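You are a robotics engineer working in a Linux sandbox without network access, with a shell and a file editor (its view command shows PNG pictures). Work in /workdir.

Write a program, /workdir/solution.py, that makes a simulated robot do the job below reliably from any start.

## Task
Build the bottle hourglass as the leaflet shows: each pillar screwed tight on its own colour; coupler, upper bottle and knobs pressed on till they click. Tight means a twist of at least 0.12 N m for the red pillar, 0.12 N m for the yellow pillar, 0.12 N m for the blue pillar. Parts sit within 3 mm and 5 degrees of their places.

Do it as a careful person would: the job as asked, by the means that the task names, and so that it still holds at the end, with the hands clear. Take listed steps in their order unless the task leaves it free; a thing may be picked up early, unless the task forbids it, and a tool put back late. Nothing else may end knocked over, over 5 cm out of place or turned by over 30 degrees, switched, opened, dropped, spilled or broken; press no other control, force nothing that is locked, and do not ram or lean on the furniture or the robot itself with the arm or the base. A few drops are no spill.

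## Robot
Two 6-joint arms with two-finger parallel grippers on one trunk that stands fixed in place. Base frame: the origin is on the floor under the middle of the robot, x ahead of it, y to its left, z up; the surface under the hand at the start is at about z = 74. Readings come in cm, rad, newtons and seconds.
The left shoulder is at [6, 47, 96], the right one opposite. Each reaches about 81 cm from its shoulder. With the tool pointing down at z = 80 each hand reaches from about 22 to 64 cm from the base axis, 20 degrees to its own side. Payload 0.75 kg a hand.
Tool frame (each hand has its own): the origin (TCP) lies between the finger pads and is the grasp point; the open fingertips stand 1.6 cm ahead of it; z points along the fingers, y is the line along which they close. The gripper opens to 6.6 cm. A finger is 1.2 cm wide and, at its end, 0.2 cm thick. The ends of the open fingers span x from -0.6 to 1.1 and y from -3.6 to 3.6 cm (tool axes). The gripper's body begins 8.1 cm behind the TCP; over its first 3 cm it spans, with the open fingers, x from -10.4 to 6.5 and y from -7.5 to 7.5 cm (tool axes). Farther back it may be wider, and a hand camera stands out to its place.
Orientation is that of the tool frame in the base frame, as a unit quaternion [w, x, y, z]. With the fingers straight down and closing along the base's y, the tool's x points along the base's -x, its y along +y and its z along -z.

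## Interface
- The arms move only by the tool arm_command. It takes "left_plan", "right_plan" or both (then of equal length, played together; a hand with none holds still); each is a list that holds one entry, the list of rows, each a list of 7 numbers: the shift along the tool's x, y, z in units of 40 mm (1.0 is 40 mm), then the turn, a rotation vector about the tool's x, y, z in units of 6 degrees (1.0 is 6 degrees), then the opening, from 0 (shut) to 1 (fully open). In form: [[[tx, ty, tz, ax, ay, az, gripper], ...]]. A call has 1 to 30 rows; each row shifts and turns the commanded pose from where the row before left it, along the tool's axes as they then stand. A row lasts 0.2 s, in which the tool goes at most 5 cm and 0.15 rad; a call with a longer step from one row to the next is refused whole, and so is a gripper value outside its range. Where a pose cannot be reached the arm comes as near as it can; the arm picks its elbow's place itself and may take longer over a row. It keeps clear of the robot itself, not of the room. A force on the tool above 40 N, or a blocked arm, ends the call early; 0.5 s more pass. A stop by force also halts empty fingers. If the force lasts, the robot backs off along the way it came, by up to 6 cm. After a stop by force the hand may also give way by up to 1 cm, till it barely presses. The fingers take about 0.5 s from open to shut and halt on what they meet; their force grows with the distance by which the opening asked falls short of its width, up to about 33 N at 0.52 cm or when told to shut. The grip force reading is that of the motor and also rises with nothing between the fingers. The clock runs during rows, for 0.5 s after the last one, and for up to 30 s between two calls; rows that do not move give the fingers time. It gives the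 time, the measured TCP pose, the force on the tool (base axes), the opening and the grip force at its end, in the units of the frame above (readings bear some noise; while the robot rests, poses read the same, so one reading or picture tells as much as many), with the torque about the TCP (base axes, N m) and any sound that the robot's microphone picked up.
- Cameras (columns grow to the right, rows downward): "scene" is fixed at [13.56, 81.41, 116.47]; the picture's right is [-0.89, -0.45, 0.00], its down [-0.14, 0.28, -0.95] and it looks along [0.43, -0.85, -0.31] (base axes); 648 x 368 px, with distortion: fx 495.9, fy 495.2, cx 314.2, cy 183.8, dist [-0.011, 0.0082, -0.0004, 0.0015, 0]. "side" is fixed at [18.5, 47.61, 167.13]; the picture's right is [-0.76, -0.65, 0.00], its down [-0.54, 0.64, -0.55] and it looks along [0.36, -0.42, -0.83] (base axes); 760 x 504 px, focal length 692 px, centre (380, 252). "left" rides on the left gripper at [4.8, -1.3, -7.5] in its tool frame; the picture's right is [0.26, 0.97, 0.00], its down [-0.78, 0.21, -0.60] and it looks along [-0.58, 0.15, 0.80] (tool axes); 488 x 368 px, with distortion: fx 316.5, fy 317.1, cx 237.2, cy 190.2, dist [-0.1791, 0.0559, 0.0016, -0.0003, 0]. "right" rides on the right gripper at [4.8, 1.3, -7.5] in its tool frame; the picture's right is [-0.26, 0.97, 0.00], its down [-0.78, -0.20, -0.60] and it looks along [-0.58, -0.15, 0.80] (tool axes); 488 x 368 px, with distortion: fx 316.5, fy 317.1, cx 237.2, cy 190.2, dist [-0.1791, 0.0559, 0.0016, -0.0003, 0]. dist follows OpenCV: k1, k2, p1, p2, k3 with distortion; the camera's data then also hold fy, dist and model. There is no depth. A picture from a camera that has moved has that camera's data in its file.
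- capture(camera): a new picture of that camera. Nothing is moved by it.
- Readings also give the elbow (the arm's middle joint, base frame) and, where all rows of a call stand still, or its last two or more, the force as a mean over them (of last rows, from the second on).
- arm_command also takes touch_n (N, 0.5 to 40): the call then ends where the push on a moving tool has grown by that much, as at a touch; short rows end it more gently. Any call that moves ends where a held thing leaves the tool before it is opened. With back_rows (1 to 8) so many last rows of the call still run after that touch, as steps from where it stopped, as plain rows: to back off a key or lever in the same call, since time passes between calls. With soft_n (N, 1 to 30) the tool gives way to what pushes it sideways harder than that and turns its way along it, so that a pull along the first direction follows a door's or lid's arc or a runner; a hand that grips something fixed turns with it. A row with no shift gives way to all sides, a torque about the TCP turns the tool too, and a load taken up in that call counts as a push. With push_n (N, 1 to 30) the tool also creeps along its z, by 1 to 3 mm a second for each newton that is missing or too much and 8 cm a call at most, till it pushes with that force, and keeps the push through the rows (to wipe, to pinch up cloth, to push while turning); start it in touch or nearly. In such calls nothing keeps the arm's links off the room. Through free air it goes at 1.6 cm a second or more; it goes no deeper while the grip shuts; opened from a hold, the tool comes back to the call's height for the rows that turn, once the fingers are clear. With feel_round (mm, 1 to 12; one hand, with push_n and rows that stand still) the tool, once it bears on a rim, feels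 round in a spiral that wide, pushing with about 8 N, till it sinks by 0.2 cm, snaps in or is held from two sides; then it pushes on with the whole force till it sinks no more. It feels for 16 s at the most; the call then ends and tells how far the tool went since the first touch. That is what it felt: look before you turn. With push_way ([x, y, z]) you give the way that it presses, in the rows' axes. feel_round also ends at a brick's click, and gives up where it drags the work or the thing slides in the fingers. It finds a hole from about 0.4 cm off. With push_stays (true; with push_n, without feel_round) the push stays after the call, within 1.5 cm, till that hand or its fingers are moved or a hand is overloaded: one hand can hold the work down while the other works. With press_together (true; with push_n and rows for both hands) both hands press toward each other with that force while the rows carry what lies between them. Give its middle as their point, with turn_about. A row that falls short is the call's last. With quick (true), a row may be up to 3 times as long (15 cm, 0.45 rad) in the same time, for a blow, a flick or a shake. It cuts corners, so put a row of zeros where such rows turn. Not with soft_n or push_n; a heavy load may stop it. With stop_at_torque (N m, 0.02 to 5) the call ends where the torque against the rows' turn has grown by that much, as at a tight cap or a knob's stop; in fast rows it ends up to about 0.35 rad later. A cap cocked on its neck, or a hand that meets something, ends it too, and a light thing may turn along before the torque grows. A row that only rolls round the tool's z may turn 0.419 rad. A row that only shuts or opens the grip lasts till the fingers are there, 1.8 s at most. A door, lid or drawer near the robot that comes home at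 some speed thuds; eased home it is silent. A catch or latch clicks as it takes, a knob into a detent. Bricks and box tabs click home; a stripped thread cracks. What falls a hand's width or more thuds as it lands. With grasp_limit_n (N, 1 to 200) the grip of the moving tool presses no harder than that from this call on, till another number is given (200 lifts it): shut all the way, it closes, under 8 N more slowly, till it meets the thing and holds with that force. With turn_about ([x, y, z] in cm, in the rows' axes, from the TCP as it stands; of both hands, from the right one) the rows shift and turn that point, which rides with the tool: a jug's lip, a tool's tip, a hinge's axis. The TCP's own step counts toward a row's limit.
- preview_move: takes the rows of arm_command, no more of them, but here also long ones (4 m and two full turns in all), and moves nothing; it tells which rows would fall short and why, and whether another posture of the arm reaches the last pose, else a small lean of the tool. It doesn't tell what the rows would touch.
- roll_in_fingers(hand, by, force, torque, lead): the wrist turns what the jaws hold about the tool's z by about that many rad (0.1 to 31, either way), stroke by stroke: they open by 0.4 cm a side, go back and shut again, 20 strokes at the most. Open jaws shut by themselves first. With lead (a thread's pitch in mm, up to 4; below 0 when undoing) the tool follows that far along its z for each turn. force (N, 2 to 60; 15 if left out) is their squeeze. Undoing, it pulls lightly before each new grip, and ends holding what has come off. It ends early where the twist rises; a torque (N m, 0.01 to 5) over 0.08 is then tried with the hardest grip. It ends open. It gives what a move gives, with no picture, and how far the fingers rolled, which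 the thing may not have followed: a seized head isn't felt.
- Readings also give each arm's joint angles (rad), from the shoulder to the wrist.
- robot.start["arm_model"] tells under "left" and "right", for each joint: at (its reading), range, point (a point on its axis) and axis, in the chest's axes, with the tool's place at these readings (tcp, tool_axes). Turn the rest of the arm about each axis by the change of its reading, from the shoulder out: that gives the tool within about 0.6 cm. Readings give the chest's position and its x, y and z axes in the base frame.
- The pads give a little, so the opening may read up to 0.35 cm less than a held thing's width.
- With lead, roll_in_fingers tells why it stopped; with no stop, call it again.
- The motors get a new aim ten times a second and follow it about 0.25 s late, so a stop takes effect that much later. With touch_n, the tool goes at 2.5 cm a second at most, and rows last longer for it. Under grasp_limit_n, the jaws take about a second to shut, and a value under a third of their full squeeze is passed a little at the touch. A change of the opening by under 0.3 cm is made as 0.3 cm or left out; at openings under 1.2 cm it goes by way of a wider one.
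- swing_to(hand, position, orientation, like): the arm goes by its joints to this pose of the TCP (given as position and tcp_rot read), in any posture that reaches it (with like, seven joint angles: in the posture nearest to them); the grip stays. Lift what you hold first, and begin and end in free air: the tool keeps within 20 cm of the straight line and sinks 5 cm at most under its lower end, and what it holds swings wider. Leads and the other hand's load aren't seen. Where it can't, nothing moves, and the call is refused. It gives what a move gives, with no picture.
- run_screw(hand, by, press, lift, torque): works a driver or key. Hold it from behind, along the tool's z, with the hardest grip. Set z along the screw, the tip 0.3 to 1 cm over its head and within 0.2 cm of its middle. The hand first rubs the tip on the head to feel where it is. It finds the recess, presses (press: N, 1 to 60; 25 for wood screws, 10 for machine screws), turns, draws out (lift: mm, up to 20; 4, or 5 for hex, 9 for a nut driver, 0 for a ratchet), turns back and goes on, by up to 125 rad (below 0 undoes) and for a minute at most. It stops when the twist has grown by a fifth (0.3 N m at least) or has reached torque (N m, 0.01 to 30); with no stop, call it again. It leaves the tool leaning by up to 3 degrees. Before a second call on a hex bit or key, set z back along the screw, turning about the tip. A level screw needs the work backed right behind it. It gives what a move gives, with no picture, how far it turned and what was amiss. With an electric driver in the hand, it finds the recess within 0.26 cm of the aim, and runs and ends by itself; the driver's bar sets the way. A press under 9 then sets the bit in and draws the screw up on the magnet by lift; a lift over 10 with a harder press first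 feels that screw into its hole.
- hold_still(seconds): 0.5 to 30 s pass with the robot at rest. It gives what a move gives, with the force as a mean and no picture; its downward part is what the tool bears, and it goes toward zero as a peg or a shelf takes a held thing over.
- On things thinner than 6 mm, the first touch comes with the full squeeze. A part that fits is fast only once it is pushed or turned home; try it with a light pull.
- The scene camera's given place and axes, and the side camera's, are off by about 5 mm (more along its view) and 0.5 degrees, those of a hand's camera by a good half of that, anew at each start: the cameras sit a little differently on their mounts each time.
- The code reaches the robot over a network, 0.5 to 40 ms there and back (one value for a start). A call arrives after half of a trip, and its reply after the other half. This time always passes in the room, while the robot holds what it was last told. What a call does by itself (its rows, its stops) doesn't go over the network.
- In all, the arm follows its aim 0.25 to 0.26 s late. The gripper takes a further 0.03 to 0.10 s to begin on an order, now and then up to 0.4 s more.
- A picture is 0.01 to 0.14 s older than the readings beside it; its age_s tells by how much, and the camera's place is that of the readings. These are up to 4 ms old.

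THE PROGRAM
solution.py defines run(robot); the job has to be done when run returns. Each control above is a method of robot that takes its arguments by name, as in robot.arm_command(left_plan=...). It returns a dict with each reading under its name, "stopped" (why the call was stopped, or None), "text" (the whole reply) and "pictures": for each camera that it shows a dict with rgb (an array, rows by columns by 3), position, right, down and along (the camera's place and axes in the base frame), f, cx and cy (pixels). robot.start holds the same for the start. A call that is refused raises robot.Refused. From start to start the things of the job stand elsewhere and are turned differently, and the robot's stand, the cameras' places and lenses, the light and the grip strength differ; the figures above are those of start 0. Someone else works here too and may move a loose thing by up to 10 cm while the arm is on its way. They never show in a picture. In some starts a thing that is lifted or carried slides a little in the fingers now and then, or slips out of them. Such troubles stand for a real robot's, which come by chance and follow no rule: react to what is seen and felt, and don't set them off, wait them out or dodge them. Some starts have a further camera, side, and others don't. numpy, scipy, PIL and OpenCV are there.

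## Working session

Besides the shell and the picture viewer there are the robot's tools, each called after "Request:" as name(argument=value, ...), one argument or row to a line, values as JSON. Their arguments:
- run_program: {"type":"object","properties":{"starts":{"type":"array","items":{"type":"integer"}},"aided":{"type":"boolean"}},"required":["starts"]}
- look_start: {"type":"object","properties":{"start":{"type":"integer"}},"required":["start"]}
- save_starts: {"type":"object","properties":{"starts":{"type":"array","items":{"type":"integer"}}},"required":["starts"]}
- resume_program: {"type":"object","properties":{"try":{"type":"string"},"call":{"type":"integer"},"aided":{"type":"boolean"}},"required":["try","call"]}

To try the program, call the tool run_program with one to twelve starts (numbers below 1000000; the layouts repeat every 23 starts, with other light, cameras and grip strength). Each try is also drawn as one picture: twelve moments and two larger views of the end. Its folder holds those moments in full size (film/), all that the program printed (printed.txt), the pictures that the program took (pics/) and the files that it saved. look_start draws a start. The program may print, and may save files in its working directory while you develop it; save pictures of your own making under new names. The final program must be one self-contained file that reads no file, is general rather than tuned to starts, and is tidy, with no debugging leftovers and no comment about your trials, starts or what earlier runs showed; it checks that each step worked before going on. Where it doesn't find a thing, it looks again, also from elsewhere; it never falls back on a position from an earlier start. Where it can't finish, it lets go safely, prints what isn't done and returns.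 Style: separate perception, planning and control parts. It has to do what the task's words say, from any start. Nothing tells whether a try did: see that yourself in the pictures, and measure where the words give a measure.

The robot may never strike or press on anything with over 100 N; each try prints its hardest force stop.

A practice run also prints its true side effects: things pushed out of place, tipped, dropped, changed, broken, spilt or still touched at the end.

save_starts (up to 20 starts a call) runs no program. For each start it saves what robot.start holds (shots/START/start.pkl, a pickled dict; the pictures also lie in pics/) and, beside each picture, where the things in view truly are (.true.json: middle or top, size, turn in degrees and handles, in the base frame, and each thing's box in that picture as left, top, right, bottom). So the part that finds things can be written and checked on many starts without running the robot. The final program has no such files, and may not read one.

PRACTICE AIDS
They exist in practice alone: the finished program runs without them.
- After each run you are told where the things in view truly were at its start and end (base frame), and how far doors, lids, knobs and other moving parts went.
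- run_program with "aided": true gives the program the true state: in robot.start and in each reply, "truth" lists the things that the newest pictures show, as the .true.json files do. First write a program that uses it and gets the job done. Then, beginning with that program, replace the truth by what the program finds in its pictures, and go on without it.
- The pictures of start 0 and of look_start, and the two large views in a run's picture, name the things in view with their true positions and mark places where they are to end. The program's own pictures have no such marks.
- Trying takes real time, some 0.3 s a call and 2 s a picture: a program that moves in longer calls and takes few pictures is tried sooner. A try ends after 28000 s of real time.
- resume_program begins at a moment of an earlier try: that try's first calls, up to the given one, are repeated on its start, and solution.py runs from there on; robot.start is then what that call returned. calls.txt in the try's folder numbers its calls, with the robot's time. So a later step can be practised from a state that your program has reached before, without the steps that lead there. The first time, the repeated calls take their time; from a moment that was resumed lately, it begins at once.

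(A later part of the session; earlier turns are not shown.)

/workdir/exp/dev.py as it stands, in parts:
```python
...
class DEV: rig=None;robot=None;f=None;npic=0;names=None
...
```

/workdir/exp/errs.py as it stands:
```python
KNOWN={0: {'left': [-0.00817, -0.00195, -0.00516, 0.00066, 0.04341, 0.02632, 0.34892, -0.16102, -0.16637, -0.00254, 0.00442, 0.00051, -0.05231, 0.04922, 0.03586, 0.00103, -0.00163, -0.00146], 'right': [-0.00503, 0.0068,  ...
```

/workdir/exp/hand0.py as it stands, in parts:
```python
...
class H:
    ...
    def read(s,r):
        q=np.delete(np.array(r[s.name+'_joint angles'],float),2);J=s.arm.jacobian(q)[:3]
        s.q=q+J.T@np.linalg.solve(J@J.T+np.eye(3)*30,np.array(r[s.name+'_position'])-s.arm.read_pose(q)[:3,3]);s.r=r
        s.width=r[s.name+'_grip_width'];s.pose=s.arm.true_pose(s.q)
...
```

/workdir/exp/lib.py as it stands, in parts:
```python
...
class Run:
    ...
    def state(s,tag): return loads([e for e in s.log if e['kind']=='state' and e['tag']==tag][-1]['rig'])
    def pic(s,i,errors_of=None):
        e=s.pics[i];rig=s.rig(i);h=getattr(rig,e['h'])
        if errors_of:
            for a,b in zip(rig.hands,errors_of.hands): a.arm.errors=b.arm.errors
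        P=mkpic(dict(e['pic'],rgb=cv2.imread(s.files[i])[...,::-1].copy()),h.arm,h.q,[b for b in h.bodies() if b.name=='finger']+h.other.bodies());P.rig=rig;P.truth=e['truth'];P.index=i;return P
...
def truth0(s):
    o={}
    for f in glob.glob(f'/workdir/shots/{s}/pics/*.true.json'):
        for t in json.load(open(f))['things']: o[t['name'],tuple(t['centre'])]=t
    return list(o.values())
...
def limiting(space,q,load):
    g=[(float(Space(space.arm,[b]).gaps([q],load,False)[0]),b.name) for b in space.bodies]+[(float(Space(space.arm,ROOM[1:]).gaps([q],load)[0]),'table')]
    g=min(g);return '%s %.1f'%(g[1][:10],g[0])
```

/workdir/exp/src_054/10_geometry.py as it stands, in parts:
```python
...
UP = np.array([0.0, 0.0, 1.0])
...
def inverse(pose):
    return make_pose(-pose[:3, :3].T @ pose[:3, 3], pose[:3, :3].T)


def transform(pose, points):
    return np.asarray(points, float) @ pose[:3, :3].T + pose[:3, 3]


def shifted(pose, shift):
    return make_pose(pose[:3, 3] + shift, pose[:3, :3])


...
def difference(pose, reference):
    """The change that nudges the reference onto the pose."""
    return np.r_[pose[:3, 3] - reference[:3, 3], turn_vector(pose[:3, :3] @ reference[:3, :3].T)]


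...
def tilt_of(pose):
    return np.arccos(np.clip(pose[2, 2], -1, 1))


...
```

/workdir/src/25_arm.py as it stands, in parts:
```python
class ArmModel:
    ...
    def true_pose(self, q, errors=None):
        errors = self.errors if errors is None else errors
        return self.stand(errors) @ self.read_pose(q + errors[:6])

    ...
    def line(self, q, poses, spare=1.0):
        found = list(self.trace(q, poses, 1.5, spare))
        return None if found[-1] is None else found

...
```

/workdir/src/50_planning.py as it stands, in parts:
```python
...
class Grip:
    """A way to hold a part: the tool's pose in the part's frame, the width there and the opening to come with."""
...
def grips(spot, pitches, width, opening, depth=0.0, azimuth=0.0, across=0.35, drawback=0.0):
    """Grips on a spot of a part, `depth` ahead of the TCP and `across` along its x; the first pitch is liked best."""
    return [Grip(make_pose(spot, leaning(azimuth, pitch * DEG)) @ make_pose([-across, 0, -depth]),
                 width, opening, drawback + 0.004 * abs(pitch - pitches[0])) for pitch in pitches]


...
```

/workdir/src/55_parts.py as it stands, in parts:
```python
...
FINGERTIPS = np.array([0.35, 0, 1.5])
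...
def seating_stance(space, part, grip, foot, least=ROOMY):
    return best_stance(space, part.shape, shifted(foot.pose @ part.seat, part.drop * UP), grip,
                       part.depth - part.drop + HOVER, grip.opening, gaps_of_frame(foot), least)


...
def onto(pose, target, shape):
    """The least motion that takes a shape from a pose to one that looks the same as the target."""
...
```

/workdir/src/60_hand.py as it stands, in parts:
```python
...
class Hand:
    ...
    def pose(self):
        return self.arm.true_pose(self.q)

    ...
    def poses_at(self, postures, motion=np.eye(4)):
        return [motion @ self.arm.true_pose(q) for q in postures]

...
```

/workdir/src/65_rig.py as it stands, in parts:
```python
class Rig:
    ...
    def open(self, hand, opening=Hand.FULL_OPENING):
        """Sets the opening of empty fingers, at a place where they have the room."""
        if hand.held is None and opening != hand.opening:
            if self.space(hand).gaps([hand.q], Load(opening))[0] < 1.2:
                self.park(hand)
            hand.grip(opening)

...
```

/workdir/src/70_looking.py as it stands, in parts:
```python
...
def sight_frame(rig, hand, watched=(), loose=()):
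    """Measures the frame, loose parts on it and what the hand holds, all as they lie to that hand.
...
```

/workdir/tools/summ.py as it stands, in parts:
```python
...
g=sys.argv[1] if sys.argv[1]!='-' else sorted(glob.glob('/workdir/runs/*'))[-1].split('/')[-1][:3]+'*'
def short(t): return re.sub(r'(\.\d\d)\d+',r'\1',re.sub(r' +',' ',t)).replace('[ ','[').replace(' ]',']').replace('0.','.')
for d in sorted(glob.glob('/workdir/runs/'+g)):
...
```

```bash
cd /workdir; cat tools/calls.py; cat tools/show.py; cat exp/lib.py; sed -n 1,215p src/20_shapes.py | sed -n 120,215p
```

```text
exec(open('/workdir/exp/lib.py').read())
R=Run(sys.argv[1]);a,b=int(sys.argv[2]),int(sys.argv[3]);pt=np.array(eval(sys.argv[4])) if len(sys.argv)>4 else np.zeros(3);n=0
for e in R.log:
    if e['kind'] not in('say','state'): n+=1
    if a<=n<=b:
        if e['kind']=='pic': print(n,'pic',e['index'],e['h'])
        elif e['kind']=='say': print('   ',e['text'][:150])
        elif 'r' in e: r=e['r'];h=e['h'];print(n,'%.0f'%r['t'],h[0],e['kind'][:5],transform(e['pose'],pt).round(2),'lag',(1000*(e['q']-e['qc'])).round(0).astype(int),'F',np.round(r[h+'_wrist_force']).astype(int),'w',r[h+'_grip_width'],r['stopped'] or '')
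exec(open('/workdir/exp/lib.py').read())
R=Run(sys.argv[1]);s=float(sys.argv[3]);idx=[int(a) for a in sys.argv[4:] if a!='m'] or range(len(R.pics));ims=[]
for i in idx:
    P=R.pic(i);im=draw(P,P.rig.things if 'm' in sys.argv else [],max(s,1),gamma=0.85)
    ims.append(im if s>=1 else cv2.resize(im,None,fx=s,fy=s,interpolation=cv2.INTER_AREA))
mont(ims,int(sys.argv[2]),'/workdir/v/a.png',[f"{i} {R.pics[i]['h']} {R.pics[i]['t']}" for i in idx])
import glob,pickle,sys,json,os,time
for _f in sorted(glob.glob('/workdir/src/[0-8]*.py'))+['/workdir/exp/dev.py']: exec(compile(open(_f).read(),_f,'exec'))
sys.path.insert(0,'/workdir/tools'); from mont import mont
def load_start(s): return pickle.load(open(f'/workdir/shots/{s}/start.pkl','rb'))
def proj(pic,Pc):
    x=Pc[...,0]/Pc[...,2];y=Pc[...,1]/Pc[...,2];k1,k2,p1,p2,_=pic.get('dist',np.zeros(5));r=x*x+y*y;f=1+k1*r+k2*r*r
    return np.stack([pic['f']*(x*f+2*p1*x*y+p2*(r+2*x*x))+pic['cx'],pic.get('fy',pic['f'])*(y*f+p1*(r+2*y*y)+2*p2*x*y)+pic['cy']],-1)
def plane(P,o,ex,ey,xr,yr,ppc,step=1,gamma=0.65):
    xs=np.arange(xr[0],xr[1],1/ppc);ys=np.arange(yr[1],yr[0],-1/ppc);uv=P.project(o+xs[None,:,None]*ex+ys[:,None,None]*ey).astype(np.float32)
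    im=cv2.remap(np.ascontiguousarray(P.raw[...,::-1]),uv[...,0],uv[...,1],cv2.INTER_CUBIC);im=(255*(im/255.)**gamma).astype(np.uint8);ov=im.copy()
    for x in np.arange(np.ceil(xr[0]/step)*step,xr[1],step):
        u=int(round((x-xr[0])*ppc));cv2.line(ov,(u,0),(u,2000),(255,255,0),1);cv2.putText(im,'%g'%x,(u+2,12),0,0.35,(0,0,255),1)
    for y in np.arange(np.ceil(yr[0]/step)*step,yr[1],step):
        u=int(round((yr[1]-y)*ppc));cv2.line(ov,(0,u),(2000,u),(255,255,0),1);cv2.putText(im,'%g'%y,(2,u-2),0,0.35,(0,0,255),1)
    return cv2.addWeighted(im,0.8,ov,0.2,0)
exec(open('/workdir/exp/errs.py').read())
def arms(s):
    st=load_start(s);A={h:ArmModel(h,st) for h in('left','right')}
    for h in A: A[h].errors=np.array(KNOWN[s][h])
    return A
def mkpic(data,arm,q,rb=()):
    P=Picture(data,arm,q,list(rb));P.raw=data['rgb'];return P
def pic004(name,A):
    p=json.load(open(f'/workdir/runs/004_start0/pics/{name}.json'));p['rgb']=cv2.imread(f'/workdir/runs/004_start0/pics/{name}.png')[...,::-1].copy()
    a=A[name.split('_')[1]];C=camera_pose(p);q=min(a.readings_for(C@inverse(a.mount)),key=lambda q:abs(q[3])+0.3*abs(q[5]))
    return mkpic(p,a,q)
def draw(P,bodies,scale=2,others=None,flip=True,crop=None,step=4.0,gamma=0.8):
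    im=cv2.resize((255*(np.clip(P.raw,0,255)/255.)**gamma).astype(np.uint8)[...,::-1],None,fx=scale,fy=scale,interpolation=cv2.INTER_CUBIC)
    for b in bodies:
        if isinstance(b.shape,Convex): continue
        e=P.edges(b,bodies if others is None else others,step)
        for u in P.project(e.points): cv2.circle(im,tuple(np.round(((u+0.5)*scale-0.5)*8).astype(int).tolist()),int(3+1.5*scale),(0,255,0),-1,cv2.LINE_AA,3)
    if crop is not None:
        c=np.round(P.project(crop[0])*scale).astype(int);h=int(crop[1]*scale*P.focal[0]/np.linalg.norm(crop[0]-P.camera[:3,3]))
        im=cv2.getRectSubPix(im,(2*h,2*h),tuple(c.astype(float)))
        if len(crop)>2: im=cv2.resize(im,(crop[2],crop[2]),interpolation=cv2.INTER_AREA)
    return np.ascontiguousarray(im[::-1,::-1]) if flip and P.camera[2,1]>0 else im
def log(run): return pickle.load(open(f'/workdir/runs/{run}/log.pkl','rb'))
class Run:
    def __init__(s,name):
        s.name=name=os.path.basename(glob.glob('/workdir/runs/'+name)[-1]);s.log=read_log(name);s.pics=[e for e in s.log if e['kind']=='pic'];s.start=int(name.split('start')[1])
        s.files=[f for f in sorted(glob.glob(f'/workdir/runs/{name}/pics/*.png'),key=lambda f:int(os.path.basename(f).split('_')[0])) if not os.path.basename(f).startswith('000_') and 'scene' not in f and 'side' not in f][-len(s.pics):]
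    def rig(s,i): return loads(s.pics[i]['rig'])
    def state(s,tag): return loads([e for e in s.log if e['kind']=='state' and e['tag']==tag][-1]['rig'])
    def pic(s,i,errors_of=None):
        e=s.pics[i];rig=s.rig(i);h=getattr(rig,e['h'])
        if errors_of:
            for a,b in zip(rig.hands,errors_of.hands): a.arm.errors=b.arm.errors
        P=mkpic(dict(e['pic'],rgb=cv2.imread(s.files[i])[...,::-1].copy()),h.arm,h.q,[b for b in h.bodies() if b.name=='finger']+h.other.bodies());P.rig=rig;P.truth=e['truth'];P.index=i;return P
    def says(s):
        for e in s.log:
            if e['kind']=='say': print('%6.1f'%e['t'],e['text'])
def truth0(s):
    o={}
    for f in glob.glob(f'/workdir/shots/{s}/pics/*.true.json'):
        for t in json.load(open(f))['things']: o[t['name'],tuple(t['centre'])]=t
    return list(o.values())
def align(R,rig=None):
    """true base -> calibrated frame, from the foot at start"""
    rig=rig or R.state('end');f=tr(truth0(R.start%23),'foot');p=rig.calibration.places[0]
    d=wrapped(p[2]-(f[2]+90)*DEG)
    y=np.mean([-h.arm.side*h.arm.errors[0]+h.arm.errors[11] for h in rig.hands])
    return make_pose([*p[:2],0],about_z(0.5*d))@make_pose([-f[0][0],-f[0][1],0])
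SURVEYS=['024_start0','024_start8']+['025_start%d'%s for s in (26,28,37,39,40,19,21,1,2,11)]
def call_of(run,t):
    import re
    L=[l for l in open(f'/workdir/runs/{run}/calls.txt')]
    return L
def limiting(space,q,load):
    g=[(float(Space(space.arm,[b]).gaps([q],load,False)[0]),b.name) for b in space.bodies]+[(float(Space(space.arm,ROOM[1:]).gaps([q],load)[0]),'table')]
    g=min(g);return '%s %.1f'%(g[1][:10],g[0])
def pillar_shape(colour):
    return Lathe((0, 0, "brass"), (0.28, 0, "brass"), (0.38, 0.87, "wood"), (0.89, 0.87, "wood"),
                 (0.89, 1.68, "wood"), (0.61, 2.25, "wood"), (0.69, 4.25, colour), (0.7, 6.87, "wood"),
                 (0.72, 10, "wood"), (0.64, 15.05, "wood"), (1.13, 16.03, colour), (1.13, 18.5, "wood"),
                 (0.8, 19.07, "wood"), (0.8, 19.89, "wood"), (0.38, 19.89, "brass"), (0.38, 22.62, "brass"),
                 (0, 22.7, "brass"))


def yoke_shape():
    half = np.array([(0.94, 1.63), (1.25, 1.43), (2.4, 1.1), (6.2, 1.1), (6.8, 0.55)])
    arm = at_height(np.vstack([half * [1, -1], half[:0:-1]]), 0)
    corners = np.vstack([arm @ about_z(k * 120 * DEG).T for k in range(3)])[:, :2]
    return Plate(corners, 1.0, "wood", 3, [(0.75, (0, 0))] + [(0.43, centre) for centre in PILLAR_SPOTS])


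PILLAR_SPOTS = circle(PILLAR_CIRCLE, 3)
FOOT = Plate(circle(7.8, 90), 2.2, "wood", 1, [(0.7, (0, 0))] + [(0.38, centre) for centre in PILLAR_SPOTS],
             [(1.455, centre, colour) for centre, colour in zip(PILLAR_SPOTS, PILLAR_COLOURS)])
PILLARS = {colour: pillar_shape(colour) for colour in PILLAR_COLOURS}
YOKE = yoke_shape()
CUP_PROFILE = [(0, 0, "beech"), (0.55, 0, "beech"), (0.67, 0.12, "beech"), (0.67, 0.85, "cork"), (2.68, 0.85, "cork"),
               (2.68, 2.29, "cork"), (2.26, 2.29, "cork"), (2.26, 1.29, "cork"), (0, 1.29, "cork")]
BOTTLE_PROFILE = [(0, 0, "glass"), (1.95, 0, "glass"), (2.19, 0.25, "glass"), (2.19, 5.16, "glass"), (1.8, 6.1, "glass"),
                  (1.27, 6.8, "glass"), (0.92, 7.25, "glass"), (0.92, 9, "glass"), (0, 9, "glass")]
LOWER_CUP, UPPER_CUP = Lathe(*CUP_PROFILE), Lathe(*flipped(CUP_PROFILE))
SAND_BOTTLE = Lathe(*BOTTLE_PROFILE, showing=[tube(1.93, 0, 4.18, "sand", 0.6)])
EMPTY_BOTTLE = Lathe(*flipped(BOTTLE_PROFILE), showing=[tube(2.25, 2.19, 5.0, "tape", 4.3)])
COUPLER = Lathe((0, 1.4, "brass"), (0.97, 1.4, "black"), (0.97, 0, "black"), (1.27, 0, "black"), (1.39, 0.12, "black"),
                (1.39, 2.19, "brass"), (1.39, 2.61, "black"), (1.39, 2.88, "black"), (1.27, 3.0, "black"),
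                (0.97, 3.0, "black"), (0.97, 1.6, "brass"), (0, 1.6, "brass"))
CAGE = tube(3.5, 0, 23.5, "air")
COLLAR = tube(0.96, 0.48, 0.8, "brass")
KNOB = Lathe((0, 1.2, "hole"), (0.42, 1.2, "hole"), (0.42, 0, "beech"), (0.63, 0, "beech"), (0.77, 0.08, "beech"),
             (1.01, 0.5, "beech"), (1.09, 1.0, "beech"), (1.01, 1.5, "beech"), (0.77, 1.93, "beech"),
             (0.42, 2.21, "beech"), (0, 2.31, "beech"))


@dataclass(eq=False)
class Body:
    """A shape with its pose, as far as it is known."""

    name: str
    shape: object
    pose: np.ndarray = None

    @property
    def middle(self):
        return transform(self.pose, self.shape.middle)


def tray_fittings(pegs, sockets):
    """The floor, back wall, rims, pegs and sockets of a tray, as bodies placed in its frame."""
    walls = [box((14.5, 15), (-13, 13), (0, 4.2)), box((-15, -14.6), (-13, 13), (0, 1.1)),
             box((-15, 15), (-13, -12.6), (0, 1.1)), box((-15, 15), (12.6, 13), (0, 1.1))]
    stands = [(tube(0.32, 0, 0.6, "grey"), spot) for spot in pegs] + sockets
    return ([Body("tray floor", box((-15, 15), (-13, 13), (0, 0.6), 1.2), np.eye(4))]
            + [Body("tray wall", shape, np.eye(4)) for shape in walls]
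            + [Body("stand", shape, make_pose([*spot, 0.6])) for shape, spot in stands])


TRAY = Plate(rectangle(-15, 15, -13, 13), 1.1, "grey", showing=[Plate(rectangle(14.5, 15, -13, 13), 4.2, "grey")])
TRAY_FITTINGS = {
    LEFT: tray_fittings(itertools.product((-12, -6.7), (1, 5.2, 9.4)),
                        [(tube(1.55, 1.05, 2.5, "grey"), (9.3, y)) for y in (-8, 0, 8)]),
    RIGHT: tray_fittings([], [(tube(1.8, 1.0, 1.5, "grey"), (8, -7)), (tube(1.8, 0.75, 0.9, "grey"), (-10, 7.5))])}
PLATFORM = box((-40, 18), (-70, 70), (0, 84))
ROOM = [Body("robot platform", PLATFORM, np.eye(4)), Body("leaflet", box((73.5, 100), (-70, 70), (0, 103)), np.eye(4))]


class Gripper:
    """The hull of a hand in its tool frame: convex pieces, and points on them with their padding."""

    FINGER = ((1.47, -0.12, 0.85, 0.0, 0.2), (-3.6, -1.9, 1.85, 0.44, 2.25),
              (-5.1, -2.58, 2.7, 0.57, 2.5), (-6.0, -1.85, 1.9, 0.65, 2.3), (-7.5, -1.85, 1.85, 0.0, 2.3))

    def __init__(self, side):
        self.side = side
        levels = [np.array([(x, y, z) for x in (x0, x1) for y in (y0, y1)]) for z, x0, x1, y0, y1 in self.FINGER]
        stretches = (np.vstack(levels[:2]), 0.5), (np.vstack(levels[1:4]), 0.8), (np.vstack(levels[3:]), 1.3)
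        self.fingers = [(Convex(corners * [1, way, 1], spacing), way)
                        for corners, spacing in stretches for way in (1, -1)]
        self.housing = [box((-1.65, 1.65), (-7.6, 7.6), (-9.9, -7.5), 1.6),
                        box((1.6, 6.35), (-1.3 * side - 1, -1.3 * side + 1), (-10.5, -7.2), 1.3),
                        box((-10.5, -4), (-2.3, 2.3), (-14.2, -9.2), 1.6),
                        box((-3.8, 2.9), (-3, 3), (-22, -8.7), 3)]
        self.housing_points = np.vstack([shape.points for shape in self.housing])

    def pieces(self, opening):
        """The convex pieces, each with its place in the tool frame."""
        return ([(shape, np.array([0, way * opening / 2, 0])) for shape, way in self.fingers]
                + [(shape, np.zeros(3)) for shape in self.housing])

    def cloud(self, opening):
        pieces = self.pieces(opening)
        padding = [np.full(len(shape.points), 0.2 * (shape in self.housing)) for shape, _ in pieces]
        return np.vstack([shape.points + place for shape, place in pieces]), np.concatenate(padding)
```

```bash
cd /workdir; python - <<'E'
exec(open('/workdir/exp/lib.py').read())
R=Run('056_start115')
for e in R.log:
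    t=e['t'] if 't' in e else e.get('r',{}).get('t',0)
    if 796<=t<=845:
        if e['kind']=='pic': print('pic',e['index'],e['h'])
        elif e['kind']=='say': print('   ',e['text'][:100])
        elif 'r' in e: r=e['r'];h=e['h'];print('%.0f'%r['t'],h[0],e['kind'][:5],transform(e['pose'],FINGERTIPS).round(2),'lag',(1000*(e['q']-e['qc'])).round(0).astype(int),'F',np.round(r[h+'_wrist_force']).astype(int),'w',r[h+'_grip_width'],r['stopped'] or '',r.get('heard',''))
rig=R.state('end');c=rig.parts[5];print(c.pose[:3,3],rig.foot.pose[:3,3])
E
```

```text
798 r swing [27.85  1.56 89.05] lag [0 0 0 0 0 0] F [ 0  1 -4] w 2.15  
pic 148 right
    sight [(600, 0.75)]
800 r rows [32.01  5.69 88.49] lag [ 3  6 23  2 -6 -1] F [-4 -8  2] w 2.15  
803 l swing [33.25 14.07 86.68] lag [0 0 0 0 0 0] F [0 0 3] w 6.6  
pic 149 left
pic 150 right
    sight [(1383, 0.74), (376, 0.51)]
    seated coupler 0.509602080350732 [-0.02  0.05  0.46] 0.6778951576612181
806 r rows [31.97  5.65 88.49] lag [ 8 34 -1  3  7  3] F [ 2  9 -5] w 2.15  
808 r rows [32.21  5.74 88.22] lag [-7  4 17  4 -5 -9] F [-2 -8  4] w 2.15  
    land [0.16 0.1  0.  ] 0.5131074123759447
808 r rows [31.95  5.64 88.44] lag [ 8 36 -2 -6  7 13] F [ 1  9 -4] w 2.15  
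810 r rows [32.06  5.75 88.23] lag [ -7   3  14  14  -5 -20] F [-2 -8  6] w 2.15  
    land [0.   0.11 0.  ] 0.5258234942008642
811 r rows [31.89  5.56 88.55] lag [ 8 33 -2 16  6 -9] F [ 2  8 -5] w 2.15  
813 r rows [32.02  5.73 88.22] lag [-5  3 13  2 -2 -2] F [-2 -9  5] w 2.15  
    land [-0.04  0.09  0.  ] 0.5213814374279906
814 r rows [31.86  5.55 88.48] lag [ 9 34 -1  3  5  2] F [ 1  9 -5] w 2.15  
815 r rows [32.05  5.71 88.22] lag [ -7   2  12   7  -5 -10] F [-2 -7  6] w 2.15  
    land [-0.01  0.06  0.  ] 0.5120910615035399
816 r rows [32.01  5.73 87.89] lag [ -6   1   9  12  -6 -22] F [ 0 -7  6] w 2.15  
818 r rows [31.99  5.73 87.89] lag [10 25 -7  9  6 -4] F [ 1  7 -2] w 2.15  
820 r rows [32.03  5.61 87.82] lag [ 9 16 -7  0  4 -5] F [1 6 2] w 2.15  
822 r rows [32.04  5.47 87.74] lag [  3 -13  -7  -6   2  -9] F [-1 -2 11] w 2.15  
822 r rows [32.03  5.52 87.74] lag [  2 -20  -8 -13  -3  -5] F [-1  0 14] w 2.15  
824 r rows [32.04  5.53 87.69] lag [  1 -27 -13  -7  -4 -14] F [-2 -5 16] w 2.15  
825 r rows [32.11  5.48 87.65] lag [  2 -36 -18 -12   0  -8] F [-3 -8 20] w 2.15  
826 r rows [32.1   5.53 87.65] lag [  0 -47 -22 -18  -3 -11] F [-4 -8 23] w 2.15  
827 r rows [32.13  5.53 87.63] lag [  0 -56 -27 -23   0 -10] F [-4 -8 28] w 2.15  
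828 r rows [32.1   5.55 87.6 ] lag [  0 -66 -33 -22   0 -15] F [-2 -7 33] w 2.15  
829 r rows [32.13  5.58 87.59] lag [ -1 -74 -38 -32  -2  -8] F [-3 -7 36] w 2.18  
    press 29 [ 0.06 -0.04 -0.11] [-2.9 -7.  35.5] 2.18 
832 r rows [32.06  5.74 87.72] lag [  2  19   2  14  -1 -17] F [0 1 0] w 2.15  
    top False
833 r rows [32.2   5.58 88.47] lag [  5  35  -3  18   3 -17] F [ 2  9 -4] w 2.15  
835 r rows [28.03  1.32 88.89] lag [ -7  29  -4  33  -4 -33] F [ 4  8 -4] w 2.15  
    RETRY the coupler does not click
836 r rows [27.96  1.3  88.85] lag [-5 28  3 -3 -4  0] F [ 2  8 -2] w 6.6  
838 r swing [23.82 -5.73 87.47] lag [0 0 0 0 0 0] F [ 2  6 -2] w 6.6  
840 r swing [31.81 -4.29 95.71] lag [0 0 0 0 0 0] F [-6 -7 -2] w 6.6  
pic 151 right
842 r swing [26.44  1.19 93.3 ] lag [0 0 0 0 0 0] F [ 6 10  0] w 6.6  
pic 152 right
844 l swing [33.22 14.17 86.41] lag [0 0 0 0 0 0] F [ 1 -1 -1] w 6.6  
pic 153 left
pic 154 right
    sight [(2058, 0.74), (286, 0.61)]
    seated coupler 0.6131407597867176 [0.03 0.08 0.56] 1.4910842861201508
[32.12  5.64 84.81] [32.06  5.66 74.02]
```

```bash
cd /workdir; cat > tools/span.py <<'E'
exec(open('/workdir/exp/lib.py').read())
R=Run(sys.argv[1]);a,b=float(sys.argv[2]),float(sys.argv[3]);pt=np.array(eval(sys.argv[4])) if len(sys.argv)>4 else FINGERTIPS
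import re
for e in R.log:
    t=e['t'] if 't' in e else e.get('r',{}).get('t',-1)
    if a<=t<=b:
        if e['kind']=='pic': print('pic',e['index'],e['h'])
        elif e['kind']=='say': print('   ',re.sub(r'(\.\d\d)\d+',r'\1',e['text'])[:140])
        elif 'r' in e: r=e['r'];h=e['h'];print('%.0f'%r['t'],h[0],e['kind'][:5],transform(e['pose'],pt).round(2),'lag',*(1000*(e['q']-e['qc'])).round(0).astype(int),'F',*np.round(r[h+'_wrist_force']).astype(int),'w',r[h+'_grip_width'],r['stopped'] or '',r.get('heard',''))
E
python tools/span.py 056_start123 592 625; python tools/span.py 056_start134 636 660
```

```text
593 r rows [ 45.68 -33.64  76.47] lag -3 5 7 5 8 -1 F -2 -2 5 w 0.42  
    took lower cup 0.42 0.4 32 0.99
595 r rows [ 43.7  -34.15  79.76] lag -3 19 -1 -9 13 1 F 4 2 -6 w 0.39  
597 l swing [ 30.13  32.93 106.39] lag 0 0 0 0 0 0 F 4 -3 4 w 3.56  
    SETBACK the right arm refused a move: it found no way there; nothing moved
597 r swing [ 43.62 -34.16  79.76] lag 0 0 0 0 0 0 F 3 2 -6 w 0.39  
601 r rows [ 30.01  -1.39 115.3 ] lag -5 23 28 -9 -5 0 F 1 1 -3 w 0.31  
602 r swing [ 29.99  -1.35 115.61] lag 0 0 0 0 0 0 F 0 -1 -5 w 0.28  
603 r swing [ 33.22   3.4  101.19] lag 0 0 0 0 0 0 F -6 -8 -1 w 0.28  
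pic 109 right
    find_in_fingers 0.43
    sight [(77, 0.73), (313, 0.49)]
    bring [-0.11  0.09  0.16 -0.08  0.01 -0.  ]
    SETBACK the right arm was stopped in row 24 (right hand): the force on the tool passed its limit at 40 N (the readings are from after the st
610 r rows [33.4   4.74 91.72] lag 0 0 0 0 0 0 F -1 -2 2 w 0.22 stopped in row 24 (right hand): the force on the tool passed its limit at 40 N (the readings are from after the stop); the commanded pose is now the measured one 
    RETRY the right arm was stopped in row 24 (right hand): the force on the tool passed its limit at 40 N (the readings are from after the stop
613 r rows [ 33.51   4.98 102.42] lag 1 16 11 -7 -8 2 F 1 0 -6 w 0.22  
614 r swing [ 43.53  -2.35 104.57] lag 0 0 0 0 0 0 F -8 -4 -1 w 0.22  
616 r swing [42.71 -4.74 79.01] lag 0 0 0 0 0 0 F 1 0 2 w 0.22  
pic 110 right
    find_in_fingers 0.49
    sight [(257, 0.65), (303, 0.54)]
    bring [-0.05 -0.13 -0.15 -0.01  0.    0.  ]
621 r rows [33.28  3.47 78.54] lag -14 35 1 -13 0 -4 F 6 2 -4 w 0.22  
623 l rows [ 29.96  33.13 106.14] lag -2 0 2 -1 3 -2 F -1 3 -3 w 6.61  
637 r rows [ 38.18 -28.33  76.06] lag -3 6 2 -2 -2 2 F 2 0 4 w 0.24  
    took lower cup 0.24 0.4 32 0.89
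639 r rows [ 36.87 -26.54  79.3 ] lag -3 29 11 2 -6 1 F -1 0 -5 w 0.24  
641 l swing [ 30.2   32.83 106.58] lag 0 0 0 0 0 0 F 4 -3 4 w 3.65  
642 r swing [ 32.99 -29.31  91.55] lag 0 0 0 0 0 0 F 3 6 -3 w 0.24  
643 r swing [ 37.64 -26.21 101.59] lag 0 0 0 0 0 0 F 0 0 -3 w 0.24  
    SETBACK the right arm refused a move: it found no way there; nothing moved
643 r swing [ 37.64 -26.21 101.59] lag 0 0 0 0 0 0 F 0 0 -3 w 0.24  
649 r rows [ 29.94   1.64 101.36] lag 6 6 17 -4 2 3 F -5 -6 -1 w 0.24  
650 r swing [ 29.92   1.6  101.33] lag 0 0 0 0 0 0 F -6 -6 0 w 0.24  
pic 117 right
    find_in_fingers 0.49
    sight [(72, 0.65), (318, 0.5)]
    bring [-0.22  0.21  0.31 -0.09 -0.   -0.  ]
    SETBACK the right arm was stopped in row 24 (right hand): the force on the tool passed its limit at 41 N (the readings are from after the st
656 r rows [29.74  3.61 92.51] lag 0 0 0 0 0 0 F -2 -4 3 w 0.24 stopped in row 24 (right hand): the force on the tool passed its limit at 41 N (the readings are from after the stop); the commanded pose is now the measured one 
    RETRY the right arm was stopped in row 24 (right hand): the force on the tool passed its limit at 41 N (the readings are from after the stop
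660 r rows [ 29.81   3.74 103.07] lag 0 18 5 -14 4 2 F 1 0 -4 w 0.24  
```

```bash
cd /workdir; cat > exp/m1.py <<'E'
exec(open('/workdir/exp/lib.py').read())
for run,i in (('056_start123',109),('056_start134',117)):
    R=Run(run);rig=R.rig(i);hand=rig.right;part=hand.held
    grip,space=Grip(inverse(hand.hold),hand.width,part.grips[0].opening),rig.space(hand,alone=True)
    st=seating_stance(space,part,grip,rig.foot)
    print('merit',st.merit,[limiting(space.solid,q,hand.load) for q in st.loaded[::2]])
    nxt=R.rig(i+1);hold=nxt.right.hold
    planned=hand.arm.true_pose(st.q);motion=onto(planned@hold,shifted(rig.foot.pose@part.seat,0*UP),part.shape)
    print(difference(motion@planned,planned))
    qs=hand.arm.line(st.loaded[-1],hand.poses_at(st.loaded,motion)[::-1],2.4)
    print([limiting(space.solid,q,hand.load)+' z%.0f'%hand.arm.true_pose(q)[2,3] for q in qs[::-1][::2]])
E
python exp/m1.py; cat src/25_arm.py | sed -n 1,147p
```

```text
merit 0.6163061439671729 ['foot -0.0', 'foot 1.1', 'yellow pil 1.6', 'red pillar 1.3', 'red pillar 1.3', 'yellow pil 1.3', 'yellow pil 1.1', 'red pillar 1.2', 'red pillar 1.2', 'red pillar 2.0', 'red pillar 2.2']
[-0.2   0.02  0.26 -0.08  0.01 -0.  ]

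class ArmModel:
    """Kinematics of one arm, as its motors read it and as it truly stands.

    The true hand differs from the reading by an offset in each joint and a slight lean of the
    shoulder; the camera sits a little off its given place. These errors are calibrated.
    """

    ERROR_SPREAD = np.r_[np.array([1.2, 0.7, 0.7, 3, 3, 3]) * DEG,
                         [0.15] * 3, [0.3 * DEG] * 3, [0.3] * 3, [0.3 * DEG] * 3]
    ELBOW_STRAIGHT = 0.28
    LINK = box((-4, 4), (-4, 4), (-3, 32))

    def __init__(self, name, start):
        model = start["arm_model"][name]
        real = [0, 1, 3, 4, 5, 6]
        points, at = np.array(model["point"]), np.array(model["at"])
        self.name = name
        self.side = 1 if name == "left" else -1
        self.shoulder = points[1] + start["chest position"]
        self.limits = np.array(model["range"])[real].T
        self.upper = np.linalg.norm(points[3] - points[1])
        self.fore = np.linalg.norm(points[5] - points[3])
        self.hand = np.linalg.norm(model["tcp"] - points[5])
        outward = level(-self.side * at[0])
        self.crank = np.arctan2((points[3] - points[1]) @ outward, points[3][2] - points[1][2]) - at[1]
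        self.mount = inverse(self.read_pose(at[real])) @ camera_pose(start["pictures"][name])
        self.errors = np.zeros(18)
        self.gripper = Gripper(self.side)

    def chain(self, q):
        """The joints' axes, the elbow, the wrist and the tool's pose."""
        waist = about_z(-self.side * q[0])
        elbow = self.shoulder + waist @ about_y(q[1] + self.crank)[:, 2] * self.upper
        forearm = waist @ about_y(q[1] + q[2])
        wrist = elbow + forearm[:, 2] * self.fore
        rolled = forearm @ about_z(-self.side * q[3])
        tool = rolled @ about_y(q[4]) @ about_z(-self.side * q[5])
        axes = np.array([-self.side * UP, waist[:, 1], waist[:, 1], -self.side * forearm[:, 2],
                         rolled[:, 1], -self.side * tool[:, 2]])
        return axes, elbow, wrist, make_pose(wrist + tool[:, 2] * self.hand, tool)

    def read_pose(self, q):
        return self.chain(q)[3]

    def jacobian(self, q):
        axes, elbow, wrist, tool = self.chain(q)
        pivots = np.array([self.shoulder, self.shoulder, elbow, wrist, wrist, wrist])
        return np.c_[np.cross(axes, tool[:3, 3] - pivots), axes].T

    def stand(self, errors):
        return make_pose(self.shoulder) @ small_pose(errors[6:12]) @ make_pose(-self.shoulder)

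    def true_pose(self, q, errors=None):
        errors = self.errors if errors is None else errors
        return self.stand(errors) @ self.read_pose(q + errors[:6])

    def true_mount(self, errors=None):
        return self.mount @ small_pose((self.errors if errors is None else errors)[12:])

    def true_camera(self, q, given, errors=None):
        """Where the camera truly is, from the place that comes with its picture."""
        errors = self.errors if errors is None else errors
        return self.true_pose(q, errors) @ inverse(self.read_pose(q)) @ given @ small_pose(errors[12:])

    def readings_for(self, pose):
        """The two sets of joint readings, elbow up, at which the motors read this pose."""
        reach = pose[:3, 3] - pose[:3, 2] * self.hand - self.shoulder
        span, a, b = np.linalg.norm(reach), self.upper, self.fore
        if not 15 < span < a + b - 0.01:
            return []
        azimuth, slope = heading(reach), np.arctan2(np.hypot(*reach[:2]), reach[2])
        upper = slope - np.arccos((a * a + span * span - b * b) / (2 * a * span)) - self.crank
        fore = slope + np.arccos((b * b + span * span - a * a) / (2 * b * span))
        wrist = (about_z(azimuth) @ about_y(fore)).T @ pose[:3, :3]
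        return [np.array([-self.side * azimuth, upper, fore - upper,
                          -self.side * np.arctan2(sign * wrist[1, 2], sign * wrist[0, 2]),
                          sign * np.arccos(np.clip(wrist[2, 2], -1, 1)),
                          -self.side * np.arctan2(sign * wrist[2, 1], -sign * wrist[2, 0])]) for sign in (1, -1)]

    def nearest_reading(self, pose, like):
        return min(self.readings_for(pose), key=lambda q: np.abs(q - like).sum(), default=like)

    def postures(self, pose, spare=1.0):
        """The joint readings at which the true hand has this pose; `spare` scales the margins that they keep."""
        found = [q - self.errors[:6] for q in self.readings_for(inverse(self.stand(self.errors)) @ pose)]
        return [q for q in found if self.allows(q, spare, pose[0, 3] < 40 and pose[2, 3] < 100)]

    def allows(self, q, spare=1.0, near_platform=True):
        """Whether the robot takes a posture: it minds the joints' limits, and its platform as the motors read it."""
        return (q[2] - self.crank > self.ELBOW_STRAIGHT * spare
                and np.all(q > self.limits[0] + 0.06 * spare) and np.all(q < self.limits[1] - 0.06 * spare)
                and (not near_platform
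                     or PLATFORM.distance(transform(self.read_pose(q), self.gripper.housing_points)).min() > spare - 0.6))

    def nearest_posture(self, pose, like, spare=1.0):
        return min(self.postures(pose, spare), key=lambda q: np.abs(q - like).sum(), default=None)

    def trace(self, q, poses, spacing=1.5, spare=1.0):
        """The postures along straight lines from q through poses; None marks where they end or the wrist whips round."""
        start = self.true_pose(q)
        for pose in poses:
            change = difference(pose, start)
            count = int(max(np.linalg.norm(change[:3]), 20 * np.linalg.norm(change[3:])) / spacing) + 1
            for part in np.arange(1, count + 1) / count:
                last, q = q, self.nearest_posture(nudged(start, change * part), q, spare)
                if q is None or np.abs(q - last).max() > (0.37 - 0.25 * spare) * spacing:
                    yield None
                    return
                yield q
            start = pose

    def line(self, q, poses, spare=1.0):
        found = list(self.trace(q, poses, 1.5, spare))
        return None if found[-1] is None else found

    def strain(self, q):
        """How ill a posture suits fine work: a straight wrist or elbow, or a twisted forearm."""
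        return (4 * max(0.0, 0.35 - abs(q[4])) + 2 * max(0.0, 0.55 - q[2] + self.crank)
                + 0.1 * abs(q[3]) + 0.5 * max(0.0, abs(q[3]) - 1.9) + 0.5 * max(0.0, abs(q[4]) - 1.3))

    def links(self, q):
        """The poses of the upper arm, the forearm and the tool, each with z along it."""
        _, elbow, wrist, tool = self.chain(q + self.errors[:6])
        waist = about_z(-self.side * (q[0] + self.errors[0]))
        stand = self.stand(self.errors)
        return (stand @ make_pose(self.shoulder, waist @ about_y(q[1] + self.crank)),
                stand @ make_pose(elbow, waist @ about_y(q[1] + q[2])), stand @ tool)

    def bodies(self, q, opening):
        upper, forearm, tool = self.links(q)
        return ([Body("finger" if shape not in self.gripper.housing else "hand", shape, tool @ make_pose(place))
                 for shape, place in self.gripper.pieces(opening)]
                + [Body("arm", self.LINK, upper), Body("arm", self.LINK, forearm)])

    def gravity_torques(self, q):
        """The torque of the arm's weight about each joint, N m."""
        axes, elbow, wrist, tool = self.chain(q)
        hand, forearm, upper = 6.0 * tool[:3, 2], 1.3 * (wrist - elbow), 2.0 * (elbow - self.shoulder)
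        levers = np.array([hand * 0, hand + forearm + upper, hand + forearm, hand, hand, hand])
        return 0.098 * np.sum(axes * np.cross(levers, -UP), axis=1)


def camera_pose(picture):
    u, _, vt = np.linalg.svd(np.c_[picture["right"], picture["down"], picture["along"]])
    return make_pose(picture["position"], u @ vt)
Traceback (most recent call last):
  File "/workdir/exp/m1.py", line 11, in <module>
    print([limiting(space.solid,q,hand.load)+' z%.0f'%hand.arm.true_pose(q)[2,3] for q in qs[::-1][::2]])
                                                                                          ~~^^^^^^
TypeError: 'NoneType' object is not subscriptable
```

```bash
cd /workdir; cat > exp/m1.py <<'E'
exec(open('/workdir/exp/lib.py').read())
for run,i in (('056_start123',109),('056_start134',117)):
    R=Run(run);P=R.pic(i);rig=P.rig;hand=rig.right;part=hand.held
    grip,space=Grip(inverse(hand.hold),hand.width,part.grips[0].opening),rig.space(hand,alone=True)
    st=seating_stance(space,part,grip,rig.foot)
    hand.shoot=lambda:P;DEV.rig=rig;say=lambda *a:None
    sight_frame(rig,hand)
    planned=hand.arm.true_pose(st.q);motion=onto(planned@hand.hold,shifted(rig.foot.pose@part.seat,0*UP),part.shape)
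    print(difference(motion@planned,planned))
    print('plan q4',np.array(st.loaded)[::2,3],'\nq5',np.array(st.loaded)[::2,4])
    qs=hand.arm.line(hand.goal,hand.poses_at(st.loaded,motion)[::-1],0.3)
    for q in qs[::2]: print(limiting(space.solid,q,hand.load),' z%.0f'%hand.arm.true_pose(q)[2,3],q[3:],end=';')
    print()
E
python exp/m1.py; grep -i -E "force stop|pushed|side eff" runs/056_start123/*.txt | head -5
```

```text
[-0.11  0.09  0.16 -0.08  0.01 -0.  ]
plan q4 [1.49 1.46 1.43 1.39 1.35 1.3  1.26 1.22 1.17 1.13 1.09] 
q5 [0.86 0.87 0.88 0.88 0.89 0.91 0.92 0.94 0.97 0.99 1.02]
yellow pil 3.0  z102 [ 1.01  1.05 -1.5 ];yellow pil 2.1  z101 [ 0.96  1.06 -1.44];yellow pil 1.4  z99 [ 0.99  1.02 -1.51];yellow pil 0.8  z97 [ 1.03  0.98 -1.58];yellow pil 0.6  z94 [ 1.07  0.95 -1.65];yellow pil 0.2  z92 [ 1.11  0.93 -1.73];red pillar 0.3  z89 [ 1.16  0.9  -1.8 ];red pillar 0.3  z87 [ 1.2   0.88 -1.87];red pillar 0.5  z85 [ 1.25  0.87 -1.94];red pillar 1.1  z82 [ 1.29  0.85 -2.01];yellow pil 0.5  z81 [ 1.32  0.84 -2.05];foot -0.0  z79 [ 1.35  0.83 -2.09];
[-0.22  0.21  0.31 -0.09 -0.   -0.  ]
plan q4 [-1.29 -1.33 -1.37 -1.44 -1.51 -1.59 -1.67 -1.75 -1.83 -1.91 -1.98] 
q5 [-0.73 -0.72 -0.72 -0.71 -0.7  -0.7  -0.7  -0.71 -0.72 -0.74 -0.77]
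blue pilla 3.0  z102 [-2.12 -0.78  1.79];yellow pil 1.8  z101 [-2.19 -0.78  1.87];red pillar 1.7  z99 [-2.13 -0.74  1.78];red pillar 1.1  z97 [-2.05 -0.71  1.68];blue pilla 0.4  z94 [-1.97 -0.68  1.57];red pillar 0.4  z92 [-1.89 -0.66  1.47];blue pilla 0.0  z90 [-1.8  -0.65  1.35];blue pilla 0.0  z87 [-1.71 -0.64  1.24];blue pilla 0.2  z85 [-1.63 -0.63  1.14];blue pilla 0.8  z82 [-1.55 -0.64  1.03];red pillar 0.4  z81 [-1.49 -0.64  0.97];foot -0.0  z79 [-1.43 -0.64  0.9 ];
```

```bash
cd /workdir; python tools/span.py 056_start119 1190 1235 | grep -v swing | head -40; python - <<'E'
exec(open('/workdir/exp/lib.py').read())
R=Run('056_start119')
rig=R.state('end')
for p in rig.parts[9:12]: print(p.name,p.pose[:3,3],tilt_of(p.pose))
print([ (t['centre'],t['tilt']) for t in truth0(4) if 'collar' in t['name']])
E
```

```text
1194 l rows [28.21  5.54 98.99] lag -6 26 12 1 6 1 F 1 0 -3 w 6.56  
pic 219 left
pic 220 left
1203 l rows [55.17 31.45 78.34] lag 5 10 13 -3 1 -1 F -7 0 2 w 3.67  
pic 221 left
    RETRY the collar on the red pillar is no longer where it was
1208 l rows [57.16 28.39 76.96] lag 6 12 -1 4 3 -3 F 0 0 3 w 6.56  
pic 222 left
pic 223 left
1215 l rows [54.9  31.5  78.54] lag 4 10 12 -6 2 4 F -3 0 1 w 3.67  
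pic 224 left
    RETRY the collar on the red pillar is no longer where it was
1220 l rows [57.18 28.53 77.01] lag -6 12 1 8 3 -5 F -3 2 2 w 6.56  
pic 225 left
pic 226 left
1227 l rows [54.82 31.37 78.52] lag 5 11 11 0 4 2 F -7 1 2 w 3.67  
pic 227 left
    RETRY the collar on the red pillar is no longer where it was
1232 l rows [57.22 28.49 77.06] lag -5 9 4 6 -3 0 F 3 0 2 w 6.56  
pic 228 left
collar on the red pillar [57.32 28.87 74.65] 0.0145849477150764
collar on the yellow pillar [53.23 22.07 74.6 ] 0.0002399107342850064
collar on the blue pillar [56.06  4.33 74.  ] 0.0010889713838120002
[([55.6, 4.7, 74.4], 0), ([52.1, 22.4, 75.0], 0), ([56.5, 29.3, 75.0], 0)]
```

```bash
cd /workdir; python tools/show.py 056_start119 3 1 219 220 221 222 223 224 m
```

```text
(no output)
```

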